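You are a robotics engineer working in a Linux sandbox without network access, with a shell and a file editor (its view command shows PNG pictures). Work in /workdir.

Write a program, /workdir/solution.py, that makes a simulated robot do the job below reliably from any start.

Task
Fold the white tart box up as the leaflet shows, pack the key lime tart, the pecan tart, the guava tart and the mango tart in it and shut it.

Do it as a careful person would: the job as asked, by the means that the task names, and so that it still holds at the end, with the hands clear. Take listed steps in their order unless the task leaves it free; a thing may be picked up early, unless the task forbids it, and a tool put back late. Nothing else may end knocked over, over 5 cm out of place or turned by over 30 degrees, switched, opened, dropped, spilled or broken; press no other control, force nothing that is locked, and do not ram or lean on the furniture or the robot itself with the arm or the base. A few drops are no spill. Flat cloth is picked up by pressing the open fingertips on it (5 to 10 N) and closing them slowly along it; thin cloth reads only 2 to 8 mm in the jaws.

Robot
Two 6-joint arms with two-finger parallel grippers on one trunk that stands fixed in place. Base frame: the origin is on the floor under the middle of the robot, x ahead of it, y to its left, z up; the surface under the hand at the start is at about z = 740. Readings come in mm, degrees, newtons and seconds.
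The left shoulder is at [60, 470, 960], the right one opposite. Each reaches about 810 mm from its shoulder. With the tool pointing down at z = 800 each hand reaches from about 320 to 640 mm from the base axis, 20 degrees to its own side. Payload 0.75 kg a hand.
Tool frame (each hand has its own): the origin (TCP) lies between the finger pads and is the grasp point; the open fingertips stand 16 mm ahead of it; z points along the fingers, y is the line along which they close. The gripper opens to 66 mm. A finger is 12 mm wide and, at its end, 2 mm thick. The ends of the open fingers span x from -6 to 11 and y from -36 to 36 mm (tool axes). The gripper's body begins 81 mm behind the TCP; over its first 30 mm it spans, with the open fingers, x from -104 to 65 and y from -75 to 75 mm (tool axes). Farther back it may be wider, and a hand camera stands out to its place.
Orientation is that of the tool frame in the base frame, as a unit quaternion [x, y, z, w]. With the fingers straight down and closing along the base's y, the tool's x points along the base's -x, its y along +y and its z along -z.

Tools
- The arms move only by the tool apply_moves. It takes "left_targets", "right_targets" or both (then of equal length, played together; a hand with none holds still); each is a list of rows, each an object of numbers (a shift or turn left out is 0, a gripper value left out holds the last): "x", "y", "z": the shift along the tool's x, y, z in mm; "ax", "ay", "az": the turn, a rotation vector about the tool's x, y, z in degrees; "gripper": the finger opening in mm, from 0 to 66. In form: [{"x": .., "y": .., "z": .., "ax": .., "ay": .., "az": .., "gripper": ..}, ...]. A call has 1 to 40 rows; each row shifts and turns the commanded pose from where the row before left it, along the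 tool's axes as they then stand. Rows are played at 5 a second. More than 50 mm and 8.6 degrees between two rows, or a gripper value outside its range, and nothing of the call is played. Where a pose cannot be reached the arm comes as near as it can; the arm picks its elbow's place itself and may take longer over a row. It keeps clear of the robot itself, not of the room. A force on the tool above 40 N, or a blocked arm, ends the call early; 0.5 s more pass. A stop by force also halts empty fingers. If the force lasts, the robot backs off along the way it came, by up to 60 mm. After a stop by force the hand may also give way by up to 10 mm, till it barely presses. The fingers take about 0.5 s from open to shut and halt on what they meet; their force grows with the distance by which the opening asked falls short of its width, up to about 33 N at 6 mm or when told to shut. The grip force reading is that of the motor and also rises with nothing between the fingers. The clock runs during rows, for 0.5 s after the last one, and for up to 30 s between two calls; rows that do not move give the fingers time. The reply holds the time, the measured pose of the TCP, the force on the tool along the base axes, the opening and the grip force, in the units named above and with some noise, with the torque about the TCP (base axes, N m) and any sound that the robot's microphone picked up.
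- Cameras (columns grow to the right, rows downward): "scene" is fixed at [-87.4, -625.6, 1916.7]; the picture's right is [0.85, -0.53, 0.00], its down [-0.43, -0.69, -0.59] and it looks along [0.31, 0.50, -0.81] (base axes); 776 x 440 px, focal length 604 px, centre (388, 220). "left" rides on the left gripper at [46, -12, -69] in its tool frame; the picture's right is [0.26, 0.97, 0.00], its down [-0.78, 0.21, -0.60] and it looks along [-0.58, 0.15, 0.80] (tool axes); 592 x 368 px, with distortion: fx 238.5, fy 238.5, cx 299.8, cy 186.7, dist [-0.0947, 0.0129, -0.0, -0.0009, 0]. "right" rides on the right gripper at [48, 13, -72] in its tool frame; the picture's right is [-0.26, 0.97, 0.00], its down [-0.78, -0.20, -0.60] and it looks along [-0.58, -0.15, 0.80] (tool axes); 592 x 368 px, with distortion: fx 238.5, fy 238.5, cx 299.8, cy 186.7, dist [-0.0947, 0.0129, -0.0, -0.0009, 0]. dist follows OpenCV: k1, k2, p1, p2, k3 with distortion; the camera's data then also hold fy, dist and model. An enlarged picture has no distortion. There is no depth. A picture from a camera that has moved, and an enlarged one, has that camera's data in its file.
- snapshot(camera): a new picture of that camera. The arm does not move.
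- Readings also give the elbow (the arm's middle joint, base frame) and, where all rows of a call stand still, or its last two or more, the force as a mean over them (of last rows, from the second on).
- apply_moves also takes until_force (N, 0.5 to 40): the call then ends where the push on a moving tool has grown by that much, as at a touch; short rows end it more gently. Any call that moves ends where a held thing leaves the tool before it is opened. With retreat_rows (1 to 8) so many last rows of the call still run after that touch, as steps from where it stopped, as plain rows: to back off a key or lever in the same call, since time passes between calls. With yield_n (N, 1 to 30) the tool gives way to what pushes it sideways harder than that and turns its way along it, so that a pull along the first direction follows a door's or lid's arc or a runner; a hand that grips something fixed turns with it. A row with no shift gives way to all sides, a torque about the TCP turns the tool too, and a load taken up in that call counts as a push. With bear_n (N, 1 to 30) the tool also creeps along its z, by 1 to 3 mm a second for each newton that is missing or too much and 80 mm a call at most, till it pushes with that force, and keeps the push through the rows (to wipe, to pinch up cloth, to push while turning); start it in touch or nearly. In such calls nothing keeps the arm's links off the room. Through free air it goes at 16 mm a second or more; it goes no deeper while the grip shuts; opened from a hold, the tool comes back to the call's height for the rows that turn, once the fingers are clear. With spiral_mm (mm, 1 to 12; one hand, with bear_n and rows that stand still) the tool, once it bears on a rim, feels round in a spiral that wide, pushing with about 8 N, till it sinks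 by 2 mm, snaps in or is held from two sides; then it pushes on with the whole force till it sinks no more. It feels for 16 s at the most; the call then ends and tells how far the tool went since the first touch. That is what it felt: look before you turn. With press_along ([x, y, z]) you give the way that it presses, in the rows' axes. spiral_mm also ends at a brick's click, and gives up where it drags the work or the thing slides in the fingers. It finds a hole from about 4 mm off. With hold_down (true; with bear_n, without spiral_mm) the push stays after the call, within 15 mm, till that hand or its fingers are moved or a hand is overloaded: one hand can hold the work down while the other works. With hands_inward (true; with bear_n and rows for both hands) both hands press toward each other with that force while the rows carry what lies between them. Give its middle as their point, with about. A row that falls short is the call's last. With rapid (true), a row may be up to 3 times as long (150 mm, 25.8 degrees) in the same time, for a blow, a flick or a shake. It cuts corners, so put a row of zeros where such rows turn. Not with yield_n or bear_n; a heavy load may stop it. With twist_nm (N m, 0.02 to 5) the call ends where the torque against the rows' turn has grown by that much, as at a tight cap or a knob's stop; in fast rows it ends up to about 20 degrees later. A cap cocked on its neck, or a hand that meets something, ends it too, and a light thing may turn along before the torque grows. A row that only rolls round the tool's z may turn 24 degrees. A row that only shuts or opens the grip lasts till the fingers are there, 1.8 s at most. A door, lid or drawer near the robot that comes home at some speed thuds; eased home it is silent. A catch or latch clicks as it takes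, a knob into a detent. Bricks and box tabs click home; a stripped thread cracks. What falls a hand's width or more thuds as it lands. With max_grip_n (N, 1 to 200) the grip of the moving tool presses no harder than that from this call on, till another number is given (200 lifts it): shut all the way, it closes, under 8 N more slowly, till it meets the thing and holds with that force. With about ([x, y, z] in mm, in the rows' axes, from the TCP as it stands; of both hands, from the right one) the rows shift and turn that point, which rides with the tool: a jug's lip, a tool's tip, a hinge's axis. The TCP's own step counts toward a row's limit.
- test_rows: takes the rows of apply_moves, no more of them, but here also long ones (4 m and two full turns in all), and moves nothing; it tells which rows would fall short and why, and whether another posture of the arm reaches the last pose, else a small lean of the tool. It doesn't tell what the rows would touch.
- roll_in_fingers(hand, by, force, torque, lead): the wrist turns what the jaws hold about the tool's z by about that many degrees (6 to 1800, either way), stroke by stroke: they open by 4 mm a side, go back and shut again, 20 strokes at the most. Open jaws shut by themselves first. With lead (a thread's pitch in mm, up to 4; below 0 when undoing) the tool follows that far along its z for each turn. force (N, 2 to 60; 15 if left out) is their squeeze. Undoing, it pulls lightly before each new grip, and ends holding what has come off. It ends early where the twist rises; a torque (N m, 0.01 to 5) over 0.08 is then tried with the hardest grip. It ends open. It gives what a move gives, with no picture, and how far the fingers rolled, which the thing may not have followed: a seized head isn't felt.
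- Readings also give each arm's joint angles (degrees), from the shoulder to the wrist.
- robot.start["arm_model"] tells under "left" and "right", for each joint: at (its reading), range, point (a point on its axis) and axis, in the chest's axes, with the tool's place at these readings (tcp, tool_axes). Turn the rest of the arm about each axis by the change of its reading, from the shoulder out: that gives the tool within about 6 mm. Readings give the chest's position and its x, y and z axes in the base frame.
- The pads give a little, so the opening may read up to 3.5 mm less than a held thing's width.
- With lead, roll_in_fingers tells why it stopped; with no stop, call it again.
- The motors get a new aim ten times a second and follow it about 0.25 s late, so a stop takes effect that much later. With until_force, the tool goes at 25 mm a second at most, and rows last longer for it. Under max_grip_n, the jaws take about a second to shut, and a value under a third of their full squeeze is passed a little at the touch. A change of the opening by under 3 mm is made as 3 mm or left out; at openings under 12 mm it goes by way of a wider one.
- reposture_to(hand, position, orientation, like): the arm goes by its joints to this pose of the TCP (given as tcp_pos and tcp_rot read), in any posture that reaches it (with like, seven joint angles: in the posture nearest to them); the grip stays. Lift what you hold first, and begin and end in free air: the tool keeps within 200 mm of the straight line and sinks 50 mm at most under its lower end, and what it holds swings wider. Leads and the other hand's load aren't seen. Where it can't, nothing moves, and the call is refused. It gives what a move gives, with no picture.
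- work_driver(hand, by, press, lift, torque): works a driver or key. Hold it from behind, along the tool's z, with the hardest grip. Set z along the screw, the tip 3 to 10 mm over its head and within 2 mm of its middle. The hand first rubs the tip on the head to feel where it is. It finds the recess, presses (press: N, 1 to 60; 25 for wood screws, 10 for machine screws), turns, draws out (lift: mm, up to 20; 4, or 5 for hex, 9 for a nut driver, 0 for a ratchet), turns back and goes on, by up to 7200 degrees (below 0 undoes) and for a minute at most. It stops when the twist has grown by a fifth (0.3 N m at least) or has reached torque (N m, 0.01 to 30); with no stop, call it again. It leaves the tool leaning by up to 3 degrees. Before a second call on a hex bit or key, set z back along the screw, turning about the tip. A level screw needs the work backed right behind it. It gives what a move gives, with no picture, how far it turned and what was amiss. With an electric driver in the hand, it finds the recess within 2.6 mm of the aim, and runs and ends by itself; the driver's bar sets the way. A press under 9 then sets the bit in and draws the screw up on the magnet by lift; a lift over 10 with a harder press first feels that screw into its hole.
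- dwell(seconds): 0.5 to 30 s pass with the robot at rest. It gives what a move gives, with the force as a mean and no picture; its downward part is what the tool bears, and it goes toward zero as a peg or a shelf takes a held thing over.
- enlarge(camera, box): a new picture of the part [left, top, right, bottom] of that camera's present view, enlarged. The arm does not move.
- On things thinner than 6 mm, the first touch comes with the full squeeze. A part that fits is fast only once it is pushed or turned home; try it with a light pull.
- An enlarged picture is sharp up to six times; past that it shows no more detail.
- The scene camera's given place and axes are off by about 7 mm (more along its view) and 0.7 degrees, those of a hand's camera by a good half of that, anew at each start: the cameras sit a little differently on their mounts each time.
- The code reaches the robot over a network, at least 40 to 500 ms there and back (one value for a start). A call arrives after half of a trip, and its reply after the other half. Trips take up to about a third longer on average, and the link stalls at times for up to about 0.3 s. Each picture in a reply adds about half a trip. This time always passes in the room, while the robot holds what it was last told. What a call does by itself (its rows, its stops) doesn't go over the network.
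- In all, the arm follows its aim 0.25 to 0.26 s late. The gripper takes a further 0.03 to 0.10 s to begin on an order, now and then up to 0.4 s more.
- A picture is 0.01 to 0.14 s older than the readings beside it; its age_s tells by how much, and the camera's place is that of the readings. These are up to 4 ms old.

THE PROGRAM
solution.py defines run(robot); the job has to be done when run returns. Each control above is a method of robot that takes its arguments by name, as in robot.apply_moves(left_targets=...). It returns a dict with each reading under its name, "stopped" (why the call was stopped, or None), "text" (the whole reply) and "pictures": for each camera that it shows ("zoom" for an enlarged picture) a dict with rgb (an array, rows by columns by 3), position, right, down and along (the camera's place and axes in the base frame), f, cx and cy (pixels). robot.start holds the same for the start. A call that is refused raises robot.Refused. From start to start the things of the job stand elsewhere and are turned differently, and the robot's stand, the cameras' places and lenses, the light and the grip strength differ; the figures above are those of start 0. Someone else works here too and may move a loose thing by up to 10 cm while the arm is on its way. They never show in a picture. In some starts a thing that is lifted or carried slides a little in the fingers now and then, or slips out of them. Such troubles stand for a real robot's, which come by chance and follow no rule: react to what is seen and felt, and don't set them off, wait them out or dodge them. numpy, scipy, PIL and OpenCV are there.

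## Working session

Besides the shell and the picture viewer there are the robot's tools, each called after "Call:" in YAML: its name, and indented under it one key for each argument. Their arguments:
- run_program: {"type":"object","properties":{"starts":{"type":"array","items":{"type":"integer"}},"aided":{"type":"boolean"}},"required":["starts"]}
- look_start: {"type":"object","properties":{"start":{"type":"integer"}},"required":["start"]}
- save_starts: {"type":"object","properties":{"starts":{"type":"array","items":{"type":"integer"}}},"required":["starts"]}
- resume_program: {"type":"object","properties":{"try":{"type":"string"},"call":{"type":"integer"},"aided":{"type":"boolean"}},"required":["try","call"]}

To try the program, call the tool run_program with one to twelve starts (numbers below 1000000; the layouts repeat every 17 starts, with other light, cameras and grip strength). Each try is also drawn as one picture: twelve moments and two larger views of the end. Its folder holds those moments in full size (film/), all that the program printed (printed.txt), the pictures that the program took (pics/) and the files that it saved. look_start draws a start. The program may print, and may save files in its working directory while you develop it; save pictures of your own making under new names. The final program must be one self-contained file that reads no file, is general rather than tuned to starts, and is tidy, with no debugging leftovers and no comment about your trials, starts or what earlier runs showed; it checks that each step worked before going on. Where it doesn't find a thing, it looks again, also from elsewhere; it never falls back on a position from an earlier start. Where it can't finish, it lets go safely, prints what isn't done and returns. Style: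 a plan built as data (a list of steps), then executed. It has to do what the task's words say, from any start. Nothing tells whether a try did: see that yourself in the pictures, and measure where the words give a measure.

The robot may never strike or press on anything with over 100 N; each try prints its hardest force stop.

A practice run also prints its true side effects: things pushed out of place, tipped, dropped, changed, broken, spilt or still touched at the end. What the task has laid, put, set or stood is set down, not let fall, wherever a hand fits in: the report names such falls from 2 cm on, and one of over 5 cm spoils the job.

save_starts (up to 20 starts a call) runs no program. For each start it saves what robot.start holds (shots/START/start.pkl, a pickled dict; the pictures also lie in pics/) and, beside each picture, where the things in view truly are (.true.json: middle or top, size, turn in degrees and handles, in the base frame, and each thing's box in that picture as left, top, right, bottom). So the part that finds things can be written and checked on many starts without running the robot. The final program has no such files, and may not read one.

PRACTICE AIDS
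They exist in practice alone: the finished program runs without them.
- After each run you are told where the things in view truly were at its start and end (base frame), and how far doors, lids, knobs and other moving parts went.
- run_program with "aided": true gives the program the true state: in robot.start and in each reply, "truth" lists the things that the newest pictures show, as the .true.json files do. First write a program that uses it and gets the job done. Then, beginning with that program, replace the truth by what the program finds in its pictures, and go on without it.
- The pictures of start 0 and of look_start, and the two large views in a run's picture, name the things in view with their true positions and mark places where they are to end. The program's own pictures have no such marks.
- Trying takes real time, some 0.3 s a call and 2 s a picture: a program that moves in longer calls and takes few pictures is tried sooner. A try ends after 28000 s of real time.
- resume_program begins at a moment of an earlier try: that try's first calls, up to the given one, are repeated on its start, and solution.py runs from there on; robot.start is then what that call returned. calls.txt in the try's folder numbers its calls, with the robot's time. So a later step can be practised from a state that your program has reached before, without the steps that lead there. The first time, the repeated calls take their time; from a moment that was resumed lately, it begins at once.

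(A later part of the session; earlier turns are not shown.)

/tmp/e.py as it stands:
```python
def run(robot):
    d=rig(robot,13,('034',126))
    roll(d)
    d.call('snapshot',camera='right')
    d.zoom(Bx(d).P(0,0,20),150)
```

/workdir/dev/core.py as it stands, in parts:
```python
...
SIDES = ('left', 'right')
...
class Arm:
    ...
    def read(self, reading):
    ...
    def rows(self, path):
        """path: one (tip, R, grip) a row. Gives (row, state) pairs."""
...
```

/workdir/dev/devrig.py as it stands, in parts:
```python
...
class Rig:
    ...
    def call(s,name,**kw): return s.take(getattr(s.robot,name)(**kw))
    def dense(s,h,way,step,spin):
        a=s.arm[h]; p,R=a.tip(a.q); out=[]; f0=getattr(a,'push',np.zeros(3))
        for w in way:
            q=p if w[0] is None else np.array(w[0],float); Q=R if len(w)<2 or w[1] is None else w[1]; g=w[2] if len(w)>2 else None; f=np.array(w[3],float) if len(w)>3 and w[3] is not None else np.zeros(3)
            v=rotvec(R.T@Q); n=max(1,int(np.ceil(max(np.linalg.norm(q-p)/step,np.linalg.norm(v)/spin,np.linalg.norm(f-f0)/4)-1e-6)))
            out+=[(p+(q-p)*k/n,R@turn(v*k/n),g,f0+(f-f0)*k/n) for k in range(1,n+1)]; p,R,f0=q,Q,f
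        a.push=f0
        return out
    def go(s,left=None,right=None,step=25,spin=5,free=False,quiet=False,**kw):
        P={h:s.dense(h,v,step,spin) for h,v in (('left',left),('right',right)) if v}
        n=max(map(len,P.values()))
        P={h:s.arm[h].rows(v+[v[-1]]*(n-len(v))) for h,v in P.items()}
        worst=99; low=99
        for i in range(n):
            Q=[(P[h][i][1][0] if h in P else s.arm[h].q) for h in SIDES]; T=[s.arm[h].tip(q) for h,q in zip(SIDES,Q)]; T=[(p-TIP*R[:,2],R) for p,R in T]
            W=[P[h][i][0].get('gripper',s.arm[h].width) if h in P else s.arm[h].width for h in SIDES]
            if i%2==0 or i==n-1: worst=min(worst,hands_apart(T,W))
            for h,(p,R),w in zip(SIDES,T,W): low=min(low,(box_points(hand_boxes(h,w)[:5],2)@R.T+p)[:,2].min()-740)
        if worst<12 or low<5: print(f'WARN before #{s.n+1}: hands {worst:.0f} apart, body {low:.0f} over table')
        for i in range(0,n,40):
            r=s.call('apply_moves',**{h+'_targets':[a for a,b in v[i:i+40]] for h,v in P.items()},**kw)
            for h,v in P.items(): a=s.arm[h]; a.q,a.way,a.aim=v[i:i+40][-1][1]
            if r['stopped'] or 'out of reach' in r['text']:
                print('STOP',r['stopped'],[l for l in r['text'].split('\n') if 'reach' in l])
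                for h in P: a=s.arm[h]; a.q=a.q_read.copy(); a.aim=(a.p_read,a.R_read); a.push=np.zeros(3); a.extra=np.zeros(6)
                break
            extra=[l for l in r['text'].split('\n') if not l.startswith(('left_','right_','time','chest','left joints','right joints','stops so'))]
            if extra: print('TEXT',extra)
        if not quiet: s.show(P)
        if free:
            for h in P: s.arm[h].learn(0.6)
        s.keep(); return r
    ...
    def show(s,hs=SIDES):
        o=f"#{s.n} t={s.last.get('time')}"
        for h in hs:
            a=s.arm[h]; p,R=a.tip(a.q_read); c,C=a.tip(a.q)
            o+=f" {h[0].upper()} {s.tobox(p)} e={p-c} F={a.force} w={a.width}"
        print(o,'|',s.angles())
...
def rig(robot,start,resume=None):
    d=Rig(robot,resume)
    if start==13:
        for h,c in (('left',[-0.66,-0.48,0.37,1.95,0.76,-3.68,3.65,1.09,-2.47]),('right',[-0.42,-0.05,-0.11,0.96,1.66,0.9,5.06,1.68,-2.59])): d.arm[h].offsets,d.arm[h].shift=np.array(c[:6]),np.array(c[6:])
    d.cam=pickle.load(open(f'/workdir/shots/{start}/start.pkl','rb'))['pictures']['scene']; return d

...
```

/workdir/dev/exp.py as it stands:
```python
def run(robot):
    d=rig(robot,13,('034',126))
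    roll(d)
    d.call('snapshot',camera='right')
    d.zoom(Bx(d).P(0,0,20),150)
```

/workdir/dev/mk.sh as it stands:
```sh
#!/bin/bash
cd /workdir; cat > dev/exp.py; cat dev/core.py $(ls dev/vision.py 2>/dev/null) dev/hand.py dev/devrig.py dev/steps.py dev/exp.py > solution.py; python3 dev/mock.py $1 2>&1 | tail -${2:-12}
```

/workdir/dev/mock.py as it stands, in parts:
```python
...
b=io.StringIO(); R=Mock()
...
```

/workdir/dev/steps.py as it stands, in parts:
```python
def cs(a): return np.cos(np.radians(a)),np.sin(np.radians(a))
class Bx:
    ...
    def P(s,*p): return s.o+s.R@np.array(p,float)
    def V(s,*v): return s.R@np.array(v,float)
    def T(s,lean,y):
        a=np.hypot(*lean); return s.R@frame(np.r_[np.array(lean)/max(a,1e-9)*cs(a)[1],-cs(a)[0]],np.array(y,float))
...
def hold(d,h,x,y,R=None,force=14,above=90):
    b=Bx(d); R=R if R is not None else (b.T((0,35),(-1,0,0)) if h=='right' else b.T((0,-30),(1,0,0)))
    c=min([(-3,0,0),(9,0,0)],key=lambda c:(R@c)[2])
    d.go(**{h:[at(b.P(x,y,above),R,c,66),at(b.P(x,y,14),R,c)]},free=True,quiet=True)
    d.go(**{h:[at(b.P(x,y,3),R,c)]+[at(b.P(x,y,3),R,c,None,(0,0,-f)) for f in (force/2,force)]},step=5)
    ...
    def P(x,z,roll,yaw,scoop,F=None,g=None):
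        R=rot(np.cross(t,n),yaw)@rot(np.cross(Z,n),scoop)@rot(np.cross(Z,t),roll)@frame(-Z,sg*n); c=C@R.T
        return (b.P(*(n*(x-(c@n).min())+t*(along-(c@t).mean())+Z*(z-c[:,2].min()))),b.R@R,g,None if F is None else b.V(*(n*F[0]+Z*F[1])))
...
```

```bash
cd /workdir; cat dev/vision.py; cat dev/hand.py; cat dev/mock.py; cat dev/chk.py; cat dev/mont.py; cat dev/cal4.py
```

```text
# ---------------------------------------------------------------- the box

CARD = 3.


def _both(half):
    return half + [(-x, y) for x, y in half[::-1]]


def _panels():
    """name: (parent, a point on the crease, its axis, outline), all in the flat blank's axes: x across, y toward the lid."""
    P = {'base': (None, None, None, _both([(91.4, -83.2), (91.4, 79.8)])),
         'front': ('base', (0, -83.2), -X, _both([(92.6, -136.2), (92.6, -83.2)])),
         'rim': ('front', (0, -136.2), -X, _both([(88.4, -143.1), (88.4, -136.2)])),
         'inner': ('rim', (0, -143.1), -X, _both([(32.8, -192.7), (34.8, -195.6), (65.8, -195.6), (67.8, -192.7),
                                                 (85.6, -192.7), (88.4, -143.1)])),
         'back': ('base', (0, 79.8), X, _both([(91.2, 79.8), (91.2, 132.9)])),
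         'lid': ('back', (0, 132.9), X, _both([(87.3, 132.9), (87.3, 286)])),
         'flap': ('lid', (0, 286), X, _both([(82, 286), (70.3, 331.2)]))}
    for s, tag in ((1, '+'), (-1, '-')):
        def own(points):
            return [(s * x, y) for x, y in points[::s]]
        P['side' + tag] = ('base', (s * 91.4, 0), -s * Y, own([(91.4, -80.2), (144.2, -80.2), (144.2, 76.6), (91.4, 76.6)]))
        P['front ear' + tag] = ('side' + tag, (0, -80), -X, own([(94.7, -138.7), (132, -138.7), (142, -119), (142, -80), (94.7, -80)]))
        P['back ear' + tag] = ('side' + tag, (0, 76.4), X, own([(94.7, 76.4), (142, 76.4), (142, 116.7), (132.3, 136.7), (94.7, 136.7)]))
        P['wing' + tag] = ('lid', (s * 86.8, 0), -s * Y, own([(86.8, 139.3), (97.7, 142.6), (104.5, 147.5), (114, 159), (122.3, 172),
                                                            (131.1, 188.4), (131.1, 262), (86.8, 278.8)]))
    return P


PANELS = _panels()


def fold(angles):
    """For each panel, the turn and shift that take it from the flat blank to where it is at these crease angles."""
    out = {}
    for name, (parent, point, axis, _) in PANELS.items():
        if parent is None:
            out[name] = np.eye(3), np.zeros(3)
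        else:
            R, t = out[parent]
            Q, c = rot(axis, angles.get(name, 0.)), np.r_[point, CARD / 2]
            out[name] = R @ Q, t + R @ (c - Q @ c)
    return out


def _rim_samples(spacing=4.):
    """Points along the cut edges of the blank: panel, place and outward direction."""
    outlines = {n: np.array(p[3], np.float32) for n, p in PANELS.items()}
    out = []
    for name, poly in outlines.items():
        for a, b in zip(poly, np.roll(poly, -1, 0)):
            length = np.linalg.norm(b - a)
            normal = np.array([b[1] - a[1], a[0] - b[0]]) / length
            count = int(length / spacing)
            for k in range(count):
                p = a + (b - a) * (k + 0.5) / count
                probe = tuple(map(float, p + normal))
                if all(cv2.pointPolygonTest(o, probe, False) < 0 for o in outlines.values()):
                    gap = all(cv2.pointPolygonTest(o, tuple(map(float, p + 6 * normal)), False) < 0 for o in outlines.values())
                    out.append((name, np.r_[p, 0], np.r_[normal, 0], gap))
    return [np.array(c) for c in zip(*out)]


RIM_PANEL, RIM_POINT, RIM_NORMAL, RIM_OPEN = _rim_samples()


class View:
    """A picture with its camera."""

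    def __init__(self, picture):
        self.rgb = np.asarray(picture['rgb'], np.float32)
        self.p = np.array(picture['position'], float)
        self.R = turn(rotvec(np.column_stack([picture[k] for k in ('right', 'down', 'along')])))
        self.f = np.array([picture['f'], picture.get('fy', picture['f'])], float)
        self.c = np.array([picture['cx'], picture['cy']], float) - 0.5
        self.dist = np.array(picture.get('dist', np.zeros(5)), float)

    def pixels(self, local):
        z = np.maximum(local[..., 2], 1e-3)
        x, y = local[..., 0] / z, local[..., 1] / z
        k1, k2, p1, p2, k3 = self.dist
        r = np.minimum(x * x + y * y, 6.)
        return np.stack([x * k + 2 * p1 * x * y + p2 * (r + 2 * x * x), y * k + p1 * (r + 2 * y * y) + 2 * p2 * x * y], -1) * self.f + self.c

    def project(self, points):
        return self.pixels((points - self.p) @ self.R)

    def rays(self, uv):
        uv = np.asarray(uv, float)
        guess = (uv - self.c) / self.f
        for _ in range(12):
            local = np.concatenate([guess, np.ones(guess.shape[:-1] + (1,))], -1)
            guess = guess + (uv - self.pixels(local)) / self.f
        return local @ self.R.T

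    def on_level(self, uv, z):
        d = self.rays(uv)
        return self.p + d * ((z - self.p[2]) / d[..., 2])[..., None]

    def inside(self, uv, margin=2):
        h, w = self.rgb.shape[:2]
        return (uv[..., 0] > margin) & (uv[..., 1] > margin) & (uv[..., 0] < w - 1 - margin) & (uv[..., 1] < h - 1 - margin)

    def sample(self, uv, image=None):
        uv = np.clip(uv, -9999, 9999).astype(np.float32)
        return cv2.remap(self.rgb if image is None else image, uv[..., 0], uv[..., 1], cv2.INTER_LINEAR, borderMode=cv2.BORDER_REPLICATE)


# ---------------------------------------------------------------- the shape of the hands

def hand_boxes(side, width):
    """The hand as boxes in the tool's axes: (low corner, high corner)."""
    s, w = (-1 if side == 'left' else 1), width / 2
    boxes = [((-36, -50, -112), (36, 50, -81)), ((-20, -75, -112), (20, 75, -81)), ((-104, -25, -130), (-30, 25, -85)),
             ((36, 13 * s - 14, -88), (65, 13 * s + 14, -58)), ((-38, -32, -200), (32, 32, -112))]
    for z0, z1, x0, x1, thick in ((6, 16, -5, 10, 6), (-10, 6, -8, 13, 13), (-30, -10, -12, 16, 21), (-81, -30, -20, 22, 38)):
        boxes += [((x0, w, z0), (x1, w + thick, z1)), ((x0, -w - thick, z0), (x1, -w, z1))]
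    return np.array(boxes, float)


def box_points(boxes, count=4):
    grid = np.stack(np.meshgrid(*[np.linspace(0, 1, count)] * 3), -1).reshape(-1, 3)
    grid = grid[np.any((grid == 0) | (grid == 1), 1)]
    return (boxes[:, :1] + grid * (boxes[:, 1:] - boxes[:, :1])).reshape(-1, 3)


def box_distance(points, boxes):
    d = np.abs(points[:, None] - boxes.mean(1)) - (boxes[:, 1] - boxes[:, 0]) / 2
    return np.linalg.norm(np.maximum(d, 0), axis=2) + np.minimum(d.max(2), 0)


def hands_apart(poses, widths):
    """Least distance between the two hands; poses: (TCP, R) of the left and the right one."""
    boxes = [hand_boxes(s, w) for s, w in zip(SIDES, widths)]
    return min(box_distance((box_points(boxes[a], 5) @ poses[a][1].T + poses[a][0] - poses[b][0]) @ poses[b][1], boxes[b]).min()
               for a, b in ((0, 1), (1, 0)))
import sys,pickle,json,os,re,runpy,glob
import numpy as np
os.makedirs('/tmp/mock',exist_ok=True); os.chdir('/tmp/mock')
src=open('/workdir/solution.py').read()
G=runpy.run_path('/workdir/solution.py')
m=re.search(r'rig\(robot,(\d+)(?:,\((\S+),(\d+)\))?\)',src.split('def run')[-1]); st=int(m.group(1))
class Mock:
    class Refused(Exception): pass
    def __init__(s):
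        s.start=pickle.load(open(f'/workdir/shots/{st}/start.pkl','rb')); T={}
        for c in ('scene','left','right'):
            for t in json.load(open(f'/workdir/shots/{st}/pics/000_{c}.true.json'))['things']: T[t['name']]=t
        s.start['truth']=list(T.values()); s.arm={h:G['Arm'](h,s.start) for h in G['SIDES']}; s.t=0
        if m.group(2):
            a,T=pickle.loads(pickle.load(open(glob.glob(f'/workdir/runs/{eval(m.group(2))}_*/states.pkl')[0],'rb'))[int(m.group(3))])
            for h in s.arm: s.arm[h].__dict__.update(a[h])
            s.start=s.reply()
    def reply(s):
        r=dict(stopped=None,text='',time=round(s.t,1),pictures={})
        for h,a in s.arm.items():
            p,R=G['forward'](h,a.q); r[h+'_tcp_pos']=p; r[h+'_tcp_rot']=G['Rotation'].from_matrix(R).as_quat(); r[h+'_joint angles']=np.insert(a.q,2,0); r[h+'_width']=a.grip; r[h+'_force']=[0,0,0]; r[h+'_moment']=[0,0,0]
        return r
    def apply_moves(s,left_targets=None,right_targets=None,**kw):
        for h,rows in (('left',left_targets),('right',right_targets)):
            a=s.arm[h]
            for r in rows or []:
                d=np.array([r.get(k,0) for k in 'xyz']); v=np.array([r.get(k,0) for k in('ax','ay','az')])
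                assert np.linalg.norm(d)<=50 and np.linalg.norm(v)<=8.6,(h,d,v)
                a.aim=(a.aim[0]+a.aim[1]@d,a.aim[1]@G['turn'](v)); a.grip=r.get('gripper',a.grip)
                c=G['inverse'](h,*a.aim,a.q); assert c is not None,(h,'aim out of reach',a.aim[0])
                a.q=np.clip(a.q,c-G['lead'](h,c,np.ones(6)),c-G['lead'](h,c,-np.ones(6)))
        s.t+=0.2*len(left_targets or right_targets)+0.8
        return s.reply()
    def __getattr__(s,n): return lambda **kw: s.reply()
import io,contextlib
b=io.StringIO(); R=Mock()
with contextlib.redirect_stdout(b if len(sys.argv)<2 else sys.stdout): G['run'](R)
print('\n'.join(l for l in b.getvalue().split('\n') if l.startswith('WARN')))
print('mock ok',round(R.t),'s')
import sys,pickle,json,glob
sys.path.insert(0,'/workdir/dev')
exec(open('/workdir/dev/core.py').read()+open('/workdir/dev/vision.py').read()+open('/workdir/dev/hand.py').read())
from PIL import Image
def poses(run,n):
    a,T=pickle.loads(pickle.load(open(glob.glob(f'/workdir/runs/{run}_*/states.pkl')[0],'rb'))[n])
    P=[];W=[]
    for h in SIDES:
        p,R=forward(h,a[h]['q_read']+a[h]['offsets']); P.append((p+a[h]['shift'],R)); W.append(a[h]['width'])
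    return P,W
def pic(f):
    j=json.load(open(f[:-4]+'.json')); j['rgb']=np.array(Image.open(f).convert('RGB')); return View(j)
if __name__=='__main__':
    for run,ns in (('011',range(8,17)),('013',range(8,19)),('014',range(8,19)),('015',range(8,19))):
        print(run,[(n,round(hands_apart(*poses(run,n)))) for n in ns])
    v=pic('/workdir/runs/011_start13/pics/022_zoom.png'); P,W=poses('011',18); im=cv2.resize(np.clip(v.rgb**0.6*9,0,255).astype(np.uint8),None,fx=1.8,fy=1.8)
    for (p,R),w,h in zip(P,W,SIDES):
        for lo,hi in hand_boxes(h,w):
            C=np.array([[(lo,hi)[(i>>k)&1][k] for k in range(3)] for i in range(8)]); uv=(v.project(C@R.T+p)*1.8).astype(int)
            for i in range(8):
                for k in range(3):
                    if not i>>k&1: cv2.line(im,tuple(map(int,uv[i])),tuple(map(int,uv[i|1<<k])),(255,60,0) if h=='left' else (0,200,0),1,cv2.LINE_AA)
    Image.fromarray(im).save('/tmp/a.png')
import sys
from PIL import Image
# usage: mont.py out cols scale files...
out,cols,sc=sys.argv[1],int(sys.argv[2]),float(sys.argv[3])
ims=[Image.open(f).convert('RGB') for f in sys.argv[4:]]
ims=[i.resize((int(i.width*sc),int(i.height*sc)),Image.LANCZOS) for i in ims]
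w=max(i.width for i in ims);h=max(i.height for i in ims)
M=Image.new('RGB',(w*cols,h*((len(ims)+cols-1)//cols)))
for j,im in enumerate(ims): M.paste(im,((j%cols)*w,(j//cols)*h))
M.save(out)
import sys; sys.path.insert(0,'dev')
from cal import *
D=pickle.load(open('/tmp/cal.pkl','rb')); OUT={}
for f in sorted({d[0] for d in D}):
  log=pickle.load(open(f,'rb')); o,Rb=truepose(log[-1][3]); st=f.split('start')[1].split('/')[0]; s=pickle.load(open(f'shots/{st}/start.pkl','rb'))
  for h in SIDES:
    A=np.vstack([np.c_[a['R_read'],np.eye(3)] for hh,a,pic,T in log if hh==h]); b=np.concatenate([pic['position']-a['p_read'] for hh,a,pic,T in log if hh==h])
    m=np.linalg.lstsq(A,b,rcond=None)[0]; print(st,h,'mount',m,'rms',(A@m-b).std().round(2))
    v=View(s['pictures'][h]); R=Rotation.from_quat(s[h+'_tcp_rot']).as_matrix(); mp,mR=np.array([48,13*(1 if h=='right' else -1),-73.]),R.T@v.R
    L=[]
    for (hh,a,pic,T),d in zip(log,[d for d in D if d[0]==f]):
        if hh!=h or d[4]<70 or d[5]>0.5: continue
        v=View(pic); x=d[3]; p0,R0=v.p.copy(),v.R.copy(); Dm=turn(x[3:]); v.p=a['p_read']+x[:3]+Dm@(p0-a['p_read']); v.R=Dm@R0
        q=inverse(h,a['p_read'],R0@mR.T,a['q_read'])
        P=(RIM_POINT[RIM_OPEN]+[0,0,3])@Rb.T+o; N=RIM_NORMAL[RIM_OPEN]@Rb.T
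        good,uv,n=edges(v,P,N,2); r=((v.project(P)-uv)*n).sum(1); good&=np.abs(r)<0.7
        L.append(((q,weight_torque(h,q),a['way']),v,p0,R0,P[good][::2],uv[good][::2],n[good][::2],v.p.copy(),v.R.copy()))
    qm=np.mean([l[0][0] for l in L],0)
    def model(x,a):
        q,g,way=a; u=(q-qm)/57.3; p1,R1=forward(h,q+x[:6]+x[6:12]*u+x[12:18]*u*u)
        p,R=forward(h,q)
        return p1+x[18:21]+x[27]*(p-p1)+x[28:37].reshape(3,3)@(p-o)/100,R1
    def cam(x,l):
        p1,R1=model(x,l[0]); return p1+R1@(mp+x[21:24]),R1@turn(x[24:27])@mR
    e=1e-4
    for name,sig in (('offs',np.r_[[3]*6,[e]*12,[20]*3,[5]*3,[.5]*3,e,[e]*9]),('partial',np.r_[[3]*6,[e]*12,[20]*3,[5]*3,[.5]*3,1,[e]*9]),('gain',np.r_[[3]*6,[1]*6,[e]*6,[20]*3,[5]*3,[.5]*3,e,[e]*9]),('quad',np.r_[[3]*6,[1]*12,[20]*3,[5]*3,[.5]*3,e,[e]*9]),('affine',np.r_[[3]*6,[e]*12,[20]*3,[5]*3,[.5]*3,1,[1]*9])):
        def res(z):
            x=z*sig; out=[z*0.3]
            for l in L:
                v=l[1]; v.p,v.R=cam(x,l); out.append(((v.project(l[4])-l[5])*l[6]).sum(1))
            return np.concatenate(out)
        r=least_squares(res,np.zeros(37),max_nfev=15); x=r.x*sig
        tipe=[]
        for l in L:
            p,R=cam(x,l); tip=model(x,l[0])[0]; tipe.append(l[7]+l[8]@R.T@(tip-p)-tip)
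        print('  ',name,'px',r.fun.std().round(2),'tip rms',np.sqrt(np.mean(np.square(tipe),0)),'cam',x[21:24],x[27].round(2), x[6:12] if name=='gain' else '')
```

```bash
cd /workdir; ls runs/036_start13 runs/036_start13/pics runs/036_start13/film; cat runs/036_start13/printed.txt | cut -c1-250; ls start0/pics
```

```text
runs/036_start13:
calls.txt
film
film.png
pics
printed.txt
solution.py
states.pkl

runs/036_start13/film:
00_319s.png
01_319s.png
02_337s.png
03_337s.png
04_337s.png
05_337s.png
06_355s.png
07_355s.png
08_355s.png
09_355s.png
10_357s.png
11_357s.png

runs/036_start13/pics:
169_right.json
169_right.png
180_right.json
180_right.png
189_right.json
189_right.png
190_zoom.json
190_zoom.png
#127 t=322.7 R [   0.9 -123.7   30.1] e=[-2.1  1.7  1. ] F=[-2.5 -4.   3. ] w=65.8 | box 328,114,0 1 t0 ls=76.1 lfe=81.2 iw=-0.9 fw=18.5 wt=67.3 rfe=80.2 rs=77.5
#128 t=325.9 R [  5.1 -80.3  54.3] e=[ 2.1 -1.2 -1.5] F=[ 0.2 -4.1 -5.5] w=65.9 | box 328,114,0 1 t0 ls=76.1 lfe=81.2 iw=-0.9 fw=55.3 wt=68.0 rfe=80.2 rs=77.5
#129 t=327.7 R [  4.5 -62.7  62.4] e=[ 1.5 -1.2  0.9] F=[ -4.4 -10.7   3.6] w=65.9 | box 328,114,0 1 t0 ls=75.1 lfe=98.4 iw=-0.9 fw=82.9 wt=66.6 rfe=97.6 rs=75.9
#131 t=330.4 R [  3.  -61.4  61.9] e=[0.2 0.4 0.4] F=[ -2.6 -10.2   3. ] w=65.9 | box 328,114,0 1 t0 ls=75.3 lfe=101.6 iw=-0.9 fw=85.1 wt=65.9 rfe=100.8 rs=76.1
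#132 t=332.1 R [ -0.2 -63.8  54. ] e=[-3.1  4.2  0.7] F=[-2.8 -8.2  5.5] w=42.6 | box 328,114,0 1 t0 ls=78.6 lfe=114.4 iw=1.2 fw=91.2 wt=69.4 rfe=112.1 rs=79.8
#133 t=333.8 R [ -0.  -61.7  51.3] e=[-3.   5.4  7.1] F=[ -6.3 -16.   14.7] w=41.9 | box 328,114,0 1 t0 ls=81.6 lfe=119.9 iw=7.2 fw=93.1 wt=69.8 rfe=117.1 rs=82.3
#134 t=335.5 R [  0.4 -61.3  51.1] e=[-2.6  7.  15.1] F=[ -9.6 -22.   18.8] w=39.8 | box 328,115,0 1 t0 ls=83.2 lfe=120.8 iw=10.6 fw=92.7 wt=70.9 rfe=118.1 rs=83.5
#135 t=336.9 R [  0.7 -61.6  51.8] e=[-2.5 10.  23. ] F=[-11.4 -25.5  21.6] w=38.2 | box 328,115,0 1 t0 ls=84.1 lfe=121.2 iw=13.8 fw=92.4 wt=70.6 rfe=118.6 rs=84.2
#138 t=342.5 R [  0.8 -71.2  50.2] e=[-0.4 15.7 26.4] F=[-4.5 -5.6 15.2] w=23.0 | box 328,125,0 2 t0 ls=91.5 lfe=120.5 iw=2.1 fw=90.8 wt=91.2 rfe=118.8 rs=91.4
#139 t=343.8 R [  1.3 -73.5  51.2] e=[ 0.2 18.  29.8] F=[-6.9 -6.2 18.2] w=18.2 | box 328,125,0 2 t0 ls=91.5 lfe=120.0 iw=-1.8 fw=90.3 wt=94.4 rfe=118.2 rs=91.4
#140 t=345.4 R [  1.3 -74.6  51.5] e=[ 0.1 18.6 30.4] F=[-4.7 -4.8 19.3] w=16.2 | box 328,125,0 2 t0 ls=91.5 lfe=119.7 iw=-2.6 fw=90.1 wt=95.3 rfe=117.9 rs=91.4
#141 t=352.1 R [  1.3 -75.6  52.1] e=[ 0.2 17.6 31. ] F=[-5.2 -5.3 21.1] w=14.1 | box 328,125,0 2 t0 ls=91.5 lfe=119.3 iw=-2.7 fw=89.9 wt=95.5 rfe=117.5 rs=91.4
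#142 t=353.8 R [  0.9 -97.5  48.5] e=[ 4.7 12.  27.4] F=[-5.1 -9.4 18.8] w=59.5 | box 332,142,0 2 t0 ls=91.5 lfe=119.2 iw=-2.5 fw=89.9 wt=95.3 rfe=117.1 rs=91.4
#143 t=355.3 R [  -1.  -113.6   87.8] e=[ 1.6 -1.5 -3.3] F=[-0.4 -0.6 -3.9] w=59.6 | box 331,145,0 2 t0 ls=76.5 lfe=81.3 fw=51.7 wt=85.4 rfe=80.3 rs=78.0
000_left.json
000_left.png
000_right.json
000_right.png
000_scene.json
000_scene.png
```

View /workdir/runs/036_start13/film.png

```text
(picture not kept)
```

View /workdir/start0/pics/000_scene.png

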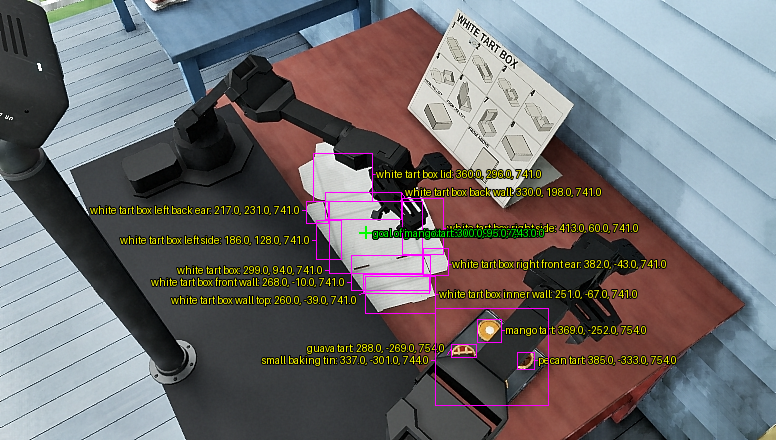

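```bash
cd /workdir; for r in 026 027 028 029; do echo == $r; sed -n '/^def run/,$p' runs/${r}_start13/solution.py; tail -12 runs/${r}_start13/printed.txt | cut -c1-200; done
```

```text
== 026
def run(robot):
    d=rig(robot,13,('011',5)); d.show(); b=Bx(d)
    d.go(left=[(b.P(110,70,100),b.T((-5,-5),(1,0,0)))],free=True)
    hold(d,'right',-12,-30)
    side(d,1)
    d.go(right=[up(d,'right',15)],quiet=True); hold(d,'right',12,-30,above=15)
    side(d,-1)
    d.call('snapshot',camera='left')
#23 t=61.1 L [-121.    61.5   18. ] e=[ 1.1 -1.4  5. ] F=[ 1.  -2.   2.5] w=65.9 | box 375,91,0 -4 t0 rfe=-0.4 rs=77.5
TEXT ["left hand out of reach, approached as far as the arm can: row 1 (row 1: the arm would meet the robot's body; short by 4.0 mm and 0.0 degrees)"]
#24 t=62.3 L [-121.4   61.9   15.2] e=[-1.3 -0.8 12.2] F=[1.  0.1 2.2] w=65.9 | box 375,91,0 -4 t0 rfe=-0.4 rs=77.5
#25 t=64.4 L [-111.1   67.6   14.4] e=[ 1.7  4.5 11.4] F=[-2.9  3.5  2. ] w=65.9 | box 375,91,0 -4 t0 rfe=-0.4 rs=77.5
#26 t=67.4 L [-110.4   67.6   18.9] e=[ 2.3  4.2 12.2] F=[ 3.9 -4.3 -2.6] w=65.9 | box 375,91,0 -4 t0 rfe=-0.4 rs=77.5
#27 t=69.8 L [-111.8   56.7   25.2] e=[ 2.6  2.7 12.4] F=[ 5.  -5.5 -4.1] w=65.9 | box 375,92,0 -4 t0 rfe=-0.4 rs=77.5
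#28 t=72.6 L [-102.7   57.    44.4] e=[ 3.6  3.  13.4] F=[-0.9 -0.3 -1.9] w=65.9 | box 375,92,0 -4 t0 rfe=-0.3 rs=77.5
#29 t=76.0 L [-61.2  57.5  67.9] e=[ 2.6  3.6 13.8] F=[-5.   4.4  1.6] w=65.9 | box 375,92,0 -4 t0 rfe=-0.3 rbe=-0.3 rs=77.5
#30 t=79.0 L [-34.5  58.7  50.1] e=[-1.6  5.3  9.2] F=[-5.2  4.4  3.3] w=65.9 | box 375,92,0 -4 t0 rfe=-0.3 rbe=-0.3 rs=77.5
#31 t=83.9 L [-32.5  58.2  50.2] e=[0.4 4.6 9.2] F=[-4.2  3.   2.8] w=65.9 | box 375,92,0 -4 t0 rfe=-0.3 rbe=-0.3 rs=77.5
#32 t=86.2 L [-77.9  55.7  64.3] e=[ 0.2  2.  13.4] F=[ 4.6 -5.6 -3.1] w=65.9 | box 375,92,0 -4 t0 rfe=-0.3 rbe=-0.3 rs=77.5
#33 t=87.6 L [-91.3  53.5  99.6] e=[-0.7 -0.2 11.9] F=[ 5.3 -6.2 -4.1] w=65.9 | box 375,92,0 -4 t0 rfe=-0.3 rbe=-0.3 rs=77.5
== 027
def run(robot):
    d=rig(robot,13,('026',19)); d.show(); b=Bx(d)
    d.go(right=[up(d,'right',15),(b.P(-10,-100,60),None)],quiet=True)
    carry(d,'left',1,(403,100),0)
    d.call('snapshot',camera='scene'); b=Bx(d)
    d.go(left=[(b.P(-100,90,100),b.T((5,-5),(1,0,0)))],free=True)
    hold(d,'right',12,-30,above=60)
    side(d,-1,top=146)
    d.go(right=[up(d,'right',60)],quiet=True)
    d.call('snapshot',camera='scene')
#28 t=70.8 R [ 14.3 -22.6   6.2] e=[ 2.3 -0.  -2. ] F=[-0.6 -1.1 19. ] w=65.9 | box 402,99,0 0 t0 rfe=-0.4 rbe=-0.3 rs=77.5
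#29 t=72.9 L [-121.8   62.5   12.9] e=[ 0.4 -0.3 -0.1] F=[ 1.  -1.4  3.1] w=65.8 | box 402,99,0 0 t0 rfe=-0.4 rs=77.5
#30 t=74.6 L [-120.    63.9    2.7] e=[ 0.2  1.2 -0.3] F=[-4.2  4.6  8.9] w=65.9 | box 402,99,0 0 t0 rfe=-0.4 rs=77.5
#31 t=76.7 L [-111.8   64.4    2.4] e=[ 0.4  1.7 -0.6] F=[-8.   3.3  7.9] w=65.9 | box 402,99,0 0 t0 rfe=-0.4 rs=77.5
#32 t=79.4 L [-110.8   62.7    6.3] e=[ 1.3  0.3 -0.3] F=[-1.8 -3.9 -3.6] w=65.9 | box 402,99,0 0 t0 ls=4.2 rfe=-0.4 rs=77.5
#33 t=81.9 L [-112.6   54.8   12.7] e=[ 2.   1.3 -0. ] F=[-2.3 -2.3 -1.4] w=65.9 | box 402,99,0 0 t0 ls=4.2 rfe=-0.3 rs=77.5
#34 t=84.7 L [-109.9   55.8   26.6] e=[-2.7  2.4 -4.4] F=[-7.6  0.1 -2.8] w=65.9 | box 403,99,0 0 t0 ls=19.5 rfe=-0.3 rs=77.5
#35 t=88.0 L [-69.7  53.   54.8] e=[1.1 0.1 0.8] F=[-9.6  3.9  3.3] w=65.9 | box 408,97,0 -1 t0 ls=79.8 rfe=-0.3 rbe=-0.3 rs=77.3
#36 t=90.9 L [-40.5  54.7  39.9] e=[-0.7  0.9 -1.1] F=[-6.6  2.5  5.7] w=65.9 | box 408,97,0 -1 t0 ls=130.1 rfe=-0.3 rbe=-0.3 rs=77.3
#37 t=95.8 L [-39.4  54.7  39.4] e=[ 0.4  0.9 -1.6] F=[-6.5  2.7  5.1] w=65.9 | box 408,97,0 -2 t0 ls=132.3 rfe=-0.3 rbe=-0.3 rs=77.3
#38 t=98.1 L [-78.2  53.   53.3] e=[2.1 0.4 0.8] F=[ 5.6 -4.8 -3.4] w=65.8 | box 408,97,0 -2 t0 ls=76.1 rfe=-0.3 rbe=-0.3 rs=77.3
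#39 t=99.5 L [-95.8  52.5  86.9] e=[ 2.1  0.5 -0.8] F=[ 4.8 -5.4 -4.1] w=65.8 | box 408,97,0 -2 t0 ls=76.0 rfe=-0.3 rbe=-0.3 rs=77.3
== 028
def run(robot):
    d=rig(robot,13,('027',41)); d.show(); b=Bx(d)
    d.go(right=[(b.P(-10,-170,60),None)],quiet=True)
    carry(d,'left',1,(330,120),0)
    d.call('snapshot',camera='scene'); b=Bx(d)
    hold(d,'right',-45,-170,above=60,force=12)
    ear(d,'left',1,1)
    ear(d,'left',-1,1,flip=-1)
    ear(d,'left',1,-1,lean=15)
    d.call('snapshot',camera='scene')
#63 t=156.8 L [-51.3  69.9  34.6] e=[ 0.7  0.6 -1.9] F=[-2.   4.2  0.8] w=2.1 | box 331,118,1 1 t0 ls=86.7 lbe=99.0 rfe=-0.3 rbe=82.7
#64 t=159.4 L [-66.8  43.8  34.2] e=[ 0.6 -0.4 -1.6] F=[-3.3  5.6  3.6] w=2.1 | box 331,118,1 1 t0 ls=86.5 lbe=141.2 rfe=-0.3 rbe=82.7 rs=77.7
#65 t=164.2 L [-67.   43.5  34.1] e=[ 0.5 -0.7 -1.7] F=[-2.5  4.7  2.1] w=2.1 | box 331,118,1 1 t0 ls=86.7 lbe=141.8 rfe=-0.3 rbe=82.7 rs=77.7
#66 t=167.2 L [-50.8  74.6  34.9] e=[ 0.6 -0.3 -1.7] F=[ 4.9 -5.4 -4.2] w=2.1 | box 331,118,1 1 t0 ls=86.6 lbe=92.4 bw=-0.3 rbe=82.7
#67 t=169.3 L [-53.8  78.3  76.3] e=[-0.1 -1.7 -2.2] F=[ 0.3  0.9 -5.2] w=20.2 | box 331,118,1 1 t0 ls=76.3 lbe=82.2 rfe=-0.3 rbe=82.7
#69 t=174.3 L [  92.9 -116.5   33.4] e=[-0.4 -1.9 -1.1] F=[ 2.  -3.   2.9] w=36.1 | box 331,118,1 1 t0 ls=76.3 rfe=-0.3 rbe=82.7 rs=77.7
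#71 t=179.1 L [  67.1 -102.4   32.2] e=[ 0.5  0.4 -3.7] F=[-8.6  9.2 -0.2] w=2.1 | box 330,118,2 1 t1 ls=76.2 lbe=82.2 iw=1.7 fw=-3.1 wt=0.9 rfe=49.8 rbe=82.7 rs=86.6
#72 t=182.1 L [ 60.1 -74.1  32.6] e=[ 0.2  0.9 -3.7] F=[-1.7  3.   0.9] w=2.1 | box 329,119,2 1 t1 ls=76.2 lbe=82.2 iw=1.6 fw=-3.0 wt=0.9 rfe=100.0 rbe=82.7 rs=85.9
#73 t=185.1 L [ 73.8 -54.4  32.8] e=[ 0.3 -0.4 -2.8] F=[  7.7 -11.1  -2.7] w=2.9 | box 329,119,1 1 t0 ls=76.2 lbe=82.2 iw=0.7 fw=-1.9 wt=0.8 rfe=137.6 rbe=82.7 rs=80.9
#74 t=189.9 L [ 74.  -54.7  33.4] e=[ 0.2 -0.2 -2.2] F=[ 0.7 -1.2 -2.7] w=3.1 | box 328,120,2 1 t0 ls=76.2 lbe=82.2 iw=1.3 fw=-2.3 wt=0.8 bw=-0.3 rfe=137.8 rbe=82.7 rs=80.8
#75 t=192.8 L [ 61.2 -79.2  32.8] e=[ 1.1  1.5 -3.5] F=[ 12.3 -13.5  -3.7] w=2.2 | box 328,120,2 1 t0 ls=76.2 lbe=82.2 iw=0.4 fw=-0.4 wt=0.4 bw=-0.6 rfe=92.1 rbe=82.6 rs=83.5
#76 t=195.1 L [ 62.1 -86.1  74.5] e=[-0.2 -1.1 -3.7] F=[-1.   2.4 -3.9] w=20.2 | box 328,120,1 1 t0 ls=76.2 lbe=82.1 iw=0.3 fw=-0.4 rfe=80.2 rbe=82.6 rs=78.0
== 029
def run(robot):
    d=rig(robot,13,('028',77)); d.show(); b=Bx(d)
    d.go(left=[(b.P(40,120,100),b.T((0,-5),(0,1,0)))],right=[up(d,'right',20),(b.P(-90,-150,80),b.T((0,5),(-1,0,0)))],quiet=True)
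    swing(d,'left',b.P(0,130,90),b.T((0,-20),(1,0,0)))
    hold(d,'left',0,125,R=b.T((0,-20),(1,0,0)),above=60,force=12)
    ear(d,'right',-1,-1,top=141)
    d.go(right=[(b.P(-40,-150,90),None)],left=[up(d,'left',90)],quiet=True)
    d.call('snapshot',camera='scene'); b=Bx(d)
    R=b.T((0,-25),(0,1,0)); swing(d,'left',b.P(0,30,80),R)
    d.go(left=[(b.P(0,30,60),R,0),(b.P(0,30,14),R)],free=True,quiet=True)
    d.go(left=[(b.P(0,30,4),R),(b.P(0,30,4),R,None,(0,0,-14))],step=5)
    front_lift(d)
    d.call('snapshot',camera='right')
#90 t=230.6 R [-60.6 -81.9  85.4] e=[0.5 0.5 7.2] F=[ 0.1 -0.7 -4.3] w=20.2 | box 328,117,1 1 t0 ls=76.5 lfe=81.2 lbe=82.1 rbe=82.6
#95 t=241.6 L [-2.9 33.3  2.4] e=[-1.8  0.1 -1.6] F=[-4.2  3.4 18.8] w=0.0 | box 328,116,0 1 t0 ls=76.4 lfe=81.1 lbe=82.1 rfe=80.1 rbe=82.6 rs=77.9
#98 t=252.9 R [   0.7 -159.     2.5] e=[-2.5  0.1 -0.4] F=[ -5.4 -14.2   2.4] w=65.9 | box 329,115,0 1 t0 ls=76.4 lfe=81.1 lbe=82.1 rfe=80.1 rbe=82.6 rs=77.9
#99 t=255.0 R [  -0.4 -151.7   21.2] e=[-3.7  7.3  6.3] F=[ 1.4  0.6 -4.1] w=65.9 | box 329,115,0 1 t0 ls=76.4 lfe=81.1 lbe=82.1 fw=0.3 rfe=80.1 rbe=82.6 rs=77.9
#100 t=257.3 R [   2.2 -165.8   12.7] e=[-1.   1.3  2.8] F=[ 5.4  9.5 -3.4] w=65.9 | box 329,115,0 1 t0 ls=76.4 lfe=81.1 lbe=82.1 fw=0.3 rfe=80.1 rbe=82.6 rs=77.9
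STOP stopped in row 12 (right hand): the force on the tool passed its limit at 40 N (the readings are from after the stop); the commanded pose is now the measured one
#102 t=263.2 R [   4.1 -165.2   19.6] e=[0. 0. 0.] F=[-2.5 -4.2  4.2] w=65.9 | box 330,117,0 2 t0 ls=76.4 lfe=81.0 lbe=82.0 fw=0.3 rfe=80.0 rbe=82.5 rs=77.9
#103 t=266.5 R [  -0.6 -123.3   84.1] e=[1.4 1.1 5.5] F=[-0.4 -0.1 -5. ] w=65.9 | box 331,123,1 2 t0 ls=76.4 lfe=81.0 lbe=82.0 iw=0.6 fw=0.6 wt=0.9 rfe=80.0 rbe=82.4 rs=77.9
#104 t=269.0 R [ -0.3 -74.4 107.2] e=[0.9 0.9 5.4] F=[-4.4 -7.4  1.5] w=65.9 | box 331,123,1 2 t0 ls=76.4 lfe=81.0 lbe=82.0 iw=0.6 fw=0.6 wt=0.9 rfe=80.0 rbe=82.4 rs=77.9
#105 t=270.6 R [ -0.5 -53.7 106.2] e=[0.5 0.7 5.4] F=[-4.  -8.1  1. ] w=65.9 | box 331,123,1 2 t0 ls=76.4 lfe=81.0 lbe=82.0 iw=0.6 fw=0.6 wt=0.9 rfe=80.0 rbe=82.4 rs=77.9
#106 t=274.5 R [ -0.6 -52.5 106.8] e=[0.3 1.9 6. ] F=[-4.4 -6.6  1.3] w=65.9 | box 331,123,1 2 t0 ls=76.4 lfe=81.0 lbe=82.0 iw=0.6 fw=0.6 wt=0.9 rfe=80.0 rbe=82.4 rs=77.9
#107 t=278.1 R [  -1.6 -180.1   89.1] e=[1.1 3.1 7. ] F=[ 4.1  6.  -4.2] w=65.9 | box 331,123,1 2 t0 ls=76.4 lfe=81.0 lbe=82.0 iw=0.6 fw=0.6 wt=0.9 rfe=80.0 rbe=82.4 rs=77.9
```

```bash
cd /workdir; dev/mk.sh <<'E'
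def run(robot):
    d=rig(robot,13,('027',41)); d.show(); b=Bx(d)
    hold(d,'right',12,-30,above=60)
    R=b.T((8,-10),(1,0,0))
    def arc(a,f=3,r=44):
        c,n=cs(a); N=np.array([n,-c]); p=[91.4,1.5]+3.5*N+r*np.array([c,n])
        return (b.P(-p[0],58,p[1]),R,0,b.V(f*N[0],0,-f*N[1]))
    d.go(left=[(b.P(-125,58,80),R,0),arc(62,0)],free=True)
    for wait,f in ((1,5),(5,5),(25,5),(5,15)):
        d.go(left=[arc(a) for a in range(70,141,10)]+[arc(146,f)],step=7)
        d.call('dwell',seconds=wait); d.show(['left'])
        d.go(left=[arc(a,0) for a in range(130,59,-10)],step=8)
        d.call('dwell',seconds=3); d.show(['left'])
E
```

```text
  File "/workdir/solution.py", line 424, in hold
    d.go(**{h:[at(b.P(x,y,above),R,c,66),at(b.P(x,y,14),R,c)]},free=True,quiet=True)
    ~~~~^^^^^^^^^^^^^^^^^^^^^^^^^^^^^^^^^^^^^^^^^^^^^^^^^^^^^^^^^^^^^^^^^^^^^^^^^^^^
  File "/workdir/solution.py", line 354, in go
    r=s.call('apply_moves',**{h+'_targets':[a for a,b in v[i:i+40]] for h,v in P.items()},**kw)
  File "/workdir/solution.py", line 333, in call
    def call(s,name,**kw): return s.take(getattr(s.robot,name)(**kw))
                                         ~~~~~~~~~~~~~~~~~~~~~^^^^^^
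  File "/workdir/dev/mock.py", line 28, in apply_moves
    assert np.linalg.norm(d)<=50 and np.linalg.norm(v)<=8.6,(h,d,v)
           ^^^^^^^^^^^^^^^^^^^^^^^^^^^^^^^^^^^^^^^^^^^^^^^^
AssertionError: ('right', array([33.9,  7.1, 37.8]), array([-1.4,  1.9,  0.6]))
```

```bash
cd /workdir; python3 - <<'E'
s=open('dev/devrig.py').read()
old=s[s.index("        P={h:s.dense(h,v,step,spin)"):s.index("        worst=99; low=99")]
new='''        before={h:getattr(s.arm[h],'push',np.zeros(3)) for h in SIDES}
        for k in range(6):
            for h in SIDES: s.arm[h].push=before[h]
            P={h:s.dense(h,v,step*.7**k,spin*.7**k) for h,v in (('left',left),('right',right)) if v}
            n=max(map(len,P.values()))
            P={h:s.arm[h].rows(v+[v[-1]]*(n-len(v))) for h,v in P.items()}
            if all(np.linalg.norm([r[c] for c in 'xyz'])<49 and np.linalg.norm([r[c] for c in ('ax','ay','az')])<8.4 for v in P.values() for r,_ in v): break
'''
open('dev/devrig.py','w').write(s.replace(old,new))
E
cp dev/exp.py /tmp/e.py; dev/mk.sh < /tmp/e.py
```

```text
mock ok 34 s
```

Call:
resume_program:
  try: "027_start13"
  call: 41
  aided: true

```text
start 13: the program ran to its end; ended at 192 s after 19 calls; force stops 0; side effects: tart box is still touched; picture: runs/037_start13/film.png
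truly, at the start (base frame, mm): white tart box middle [410.0, 72.0, 741.0], turned -7.0 degrees; key lime tart middle [544.0, -239.0, 754.0], turned 113.0 degrees; white tart box inside top [410.0, 74.0, 743.0], turned -7.0 degrees; pecan tart middle [511.0, -164.0, 754.0], turned 138.0 degrees; guava tart middle [469.0, -272.0, 754.0], turned 163.0 degrees; mango tart middle [436.0, -196.0, 754.0], turned -172.0 degrees; small baking tin middle [490.0, -218.0, 744.0], turned 113.0 degrees; white tart box left side middle [292.0, 87.0, 741.0], turned to 0.0 degrees (shut 90.0, open 0.0); white tart box left front ear middle [279.0, -20.0, 741.0], turned to -0.0 degrees (shut 90.0, open 0.0); white tart box left back ear middle [306.0, 194.0, 741.0], turned to 0.0 degrees (shut 90.0, open 0.0); white tart box inner wall middle [389.0, -94.0, 741.0], turned to -0.0 degrees (shut 90.0, open 0.0); white tart box front wall middle [396.0, -35.0, 741.0], turned to -0.0 degrees (shut 90.0, open 0.0); white tart box wall top middle [392.0, -65.0, 741.0], turned to -0.0 degrees (shut 90.0, open 0.0); white tart box back wall middle [423.0, 180.0, 741.0], turned to -0.0 degrees (shut 90.0, open 0.0); white tart box left lid wing middle [330.0, 299.0, 741.0], turned to 0.0 degrees (shut 90.0, open 0.0); white tart box right front ear middle [513.0, -49.0, 741.0], turned to -0.0 degrees (shut 90.0, open 0.0)
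truly, at the end (base frame, mm): white tart box middle [405.0, 94.0, 741.0], turned -2.0 degrees; white tart box inside top [405.0, 96.0, 743.0], turned -2.0 degrees; pecan tart middle [511.0, -164.0, 754.0], turned 138.0 degrees; mango tart middle [436.0, -196.0, 754.0], turned -172.0 degrees; white tart box left back ear middle [308.0, 205.0, 768.0], turned to -18.2 degrees (shut 90.0, open 0.0); white tart box left side middle [313.0, 98.0, 768.0], turned to 88.7 degrees (shut 90.0, open 0.0); white tart box front wall middle [400.0, -14.0, 741.0], turned to 0.0 degrees (shut 90.0, open 0.0); white tart box right side middle [502.0, 90.0, 768.0], turned to 77.3 degrees (shut 90.0, open 0.0); white tart box wall top middle [399.0, -44.0, 741.0], turned to 0.0 degrees (shut 90.0, open 0.0); white tart box right front ear middle [498.0, -17.0, 767.0], turned to -0.3 degrees (shut 90.0, open 0.0); white tart box left front ear middle [299.0, -7.0, 768.0], turned to -18.2 degrees (shut 90.0, open 0.0); white tart box inner wall middle [398.0, -73.0, 741.0], turned to -0.0 degrees (shut 90.0, open 0.0); white tart box back wall middle [409.0, 202.0, 741.0], turned to 0.0 degrees (shut 90.0, open 0.0); white tart box left lid wing middle [306.0, 313.0, 742.0], turned to 0.0 degrees (shut 90.0, open 0.0); white tart box right back ear middle [507.0, 198.0, 767.0], turned to -0.3 degrees (shut 90.0, open 0.0); white tart box lid middle [414.0, 305.0, 742.0], turned to -0.0 degrees (shut 90.0, open 0.0)
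truly, parts that move: white tart box left side turns from 90 (shut) to 0 (open) degrees: 0 at the start, 0 to 149.1 on the way, 88.7 at the end; white tart box left front ear turns from 90 (shut) to 0 (open) degrees: -0 at the start, -37.5 to -0 on the way, -18.2 at the end; white tart box left back ear turns from 90 (shut) to 0 (open) degrees: 0 at the start, -37.5 to 0 on the way, -18.2 at the end; white tart box inner wall turns from 90 (shut) to 0 (open) degrees: -0 at the start, -0 to -0 on the way, -0 at the end; white tart box front wall turns from 90 (shut) to 0 (open) degrees: -0 at the start, -0 to -0 on the way, 0 at the end; white tart box wall top turns from 90 (shut) to 0 (open) degrees: -0 at the start, -0 to -0 on the way, 0 at the end; white tart box back wall turns from 90 (shut) to 0 (open) degrees: -0 at the start, -0.1 to -0 on the way, 0 at the end; white tart box left lid wing turns from 90 (shut) to 0 (open) degrees: 0 at the start, 0 to 0 on the way, 0 at the end
5  2.5  0.5] F=[-3.8  5.3  2.9] w=0.0 | box 403,94,0 -2 t0 ls=76.0 rfe=-0.3 rs=77.3
#45 t=112.2 L [-58.3  58.5  30.1] e=[-1.4  0.5  1.1] F=[-12.4   7.6  13.6] w=0.0 | box 403,94,0 -2 t0 ls=141.7 lfe=-12.0 lbe=-11.9 rfe=-0.3 rbe=-0.3 rs=77.3
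#46 t=114.1 L [-56.4  58.1  27.8] e=[ 0.5  0.1 -1.2] F=[-10.9   7.6   9.6] w=0.0 | box 404,94,0 -2 t0 ls=145.2 lfe=-24.3 lbe=-24.2 rfe=-0.3 rbe=-0.3 rs=77.3
#47 t=116.8 L [-114.4   56.3   37.9] e=[ 2.1 -1.2  0.1] F=[ 2.5 -2.2  1.1] w=0.0 | box 404,94,0 -2 t0 ls=83.0 lfe=-8.5 lbe=-8.5 rfe=-0.3 rs=77.3
#48 t=120.7 L [-115.4   57.    37.4] e=[ 1.2 -0.4 -0.5] F=[ 1.9 -1.7  0.3] w=0.0 | box 404,94,0 -2 t0 ls=83.0 lfe=-8.5 lbe=-8.5 rfe=-0.3 rs=77.3
#49 t=125.0 L [-57.9  58.   29.3] e=[-0.8  0.5  0.3] F=[-10.1   6.9  11.7] w=0.0 | box 404,94,0 -2 t0 ls=143.3 lfe=-17.6 lbe=-17.6 rfe=-0.3 rbe=-0.3 rs=77.3
#50 t=130.8 L [-56.9  57.8  28. ] e=[ 0.6  0.4 -1. ] F=[-8.8  5.2  8.7] w=0.0 | box 404,94,0 -2 t0 ls=145.5 lfe=-25.6 lbe=-25.6 rfe=-0.3 rbe=-0.3 rs=77.3
#51 t=133.6 L [-116.2   57.2   36.6] e=[ 0.8  0.1 -1.2] F=[ 3.6 -4.3 -0.3] w=0.0 | box 404,94,0 -2 t0 ls=86.2 lfe=-11.0 lbe=-11.0 rfe=-0.3 rs=77.3
#52 t=137.4 L [-117.    57.8   36.3] e=[ 0.1  0.7 -1.6] F=[ 2.8 -3.2 -0.7] w=0.0 | box 404,94,0 -2 t0 ls=86.2 lfe=-11.0 lbe=-11.0 rfe=-0.3 rs=77.3
#53 t=141.9 L [-57.9  58.1  28.9] e=[-0.4  0.7 -0.1] F=[-10.3   9.9  11.2] w=0.0 | box 404,94,0 -2 t0 ls=143.7 lfe=-18.8 lbe=-18.8 rfe=-0.3 rbe=-0.3 rs=77.3
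#54 t=167.8 L [-56.8  58.2  27.2] e=[ 1.8  0.8 -1.8] F=[-7.   4.8  8.1] w=0.0 | box 404,94,0 -2 t0 ls=146.6 lfe=-27.9 lbe=-27.9 rfe=-0.3 rbe=-0.3 rs=77.3
#55 t=170.6 L [-115.6   57.4   38.3] e=[2.5 0.7 0.5] F=[ 3.6 -2.7  1.2] w=0.0 | box 404,94,0 -2 t0 ls=87.5 lfe=-13.3 lbe=-13.2 rfe=-0.3 rs=77.3
#56 t=174.5 L [-116.9   58.    37.5] e=[ 1.3  1.3 -0.3] F=[ 2.4 -2.4  0.9] w=0.0 | box 404,94,0 -2 t0 ls=87.5 lfe=-13.3 lbe=-13.2 rfe=-0.3 rs=77.3
#57 t=179.5 L [-57.   58.5  26.5] e=[ 1.7  1.2 -2.5] F=[-10.5   0.3  12.8] w=0.0 | box 405,94,0 -2 t0 ls=146.9 lfe=-27.9 lbe=-27.8 rfe=-0.3 rbe=-0.3 rs=77.3
#58 t=185.3 L [-55.9  58.7  25.3] e=[ 2.7  1.2 -3.7] F=[-8.6  0.3 10.4] w=0.0 | box 405,94,0 -2 t0 ls=149.1 lfe=-37.5 lbe=-37.5 rfe=-0.3 rbe=-0.3 rs=77.3
#59 t=188.4 L [-116.5   57.7   36.5] e=[ 1.6  1.  -1.4] F=[ 3.1 -3.5 -0.3] w=0.0 | box 405,94,0 -2 t0 ls=88.7 lfe=-18.2 lbe=-18.2 rfe=-0.3 rs=77.3
#60 t=192.2 L [-117.7   57.6   36. ] e=[ 0.4  0.9 -1.9] F=[ 2.5 -2.7  0.2] w=0.0 | box 405,94,0 -2 t0 ls=88.7 lfe=-18.2 lbe=-18.2 rfe=-0.3 rs=77.3
```

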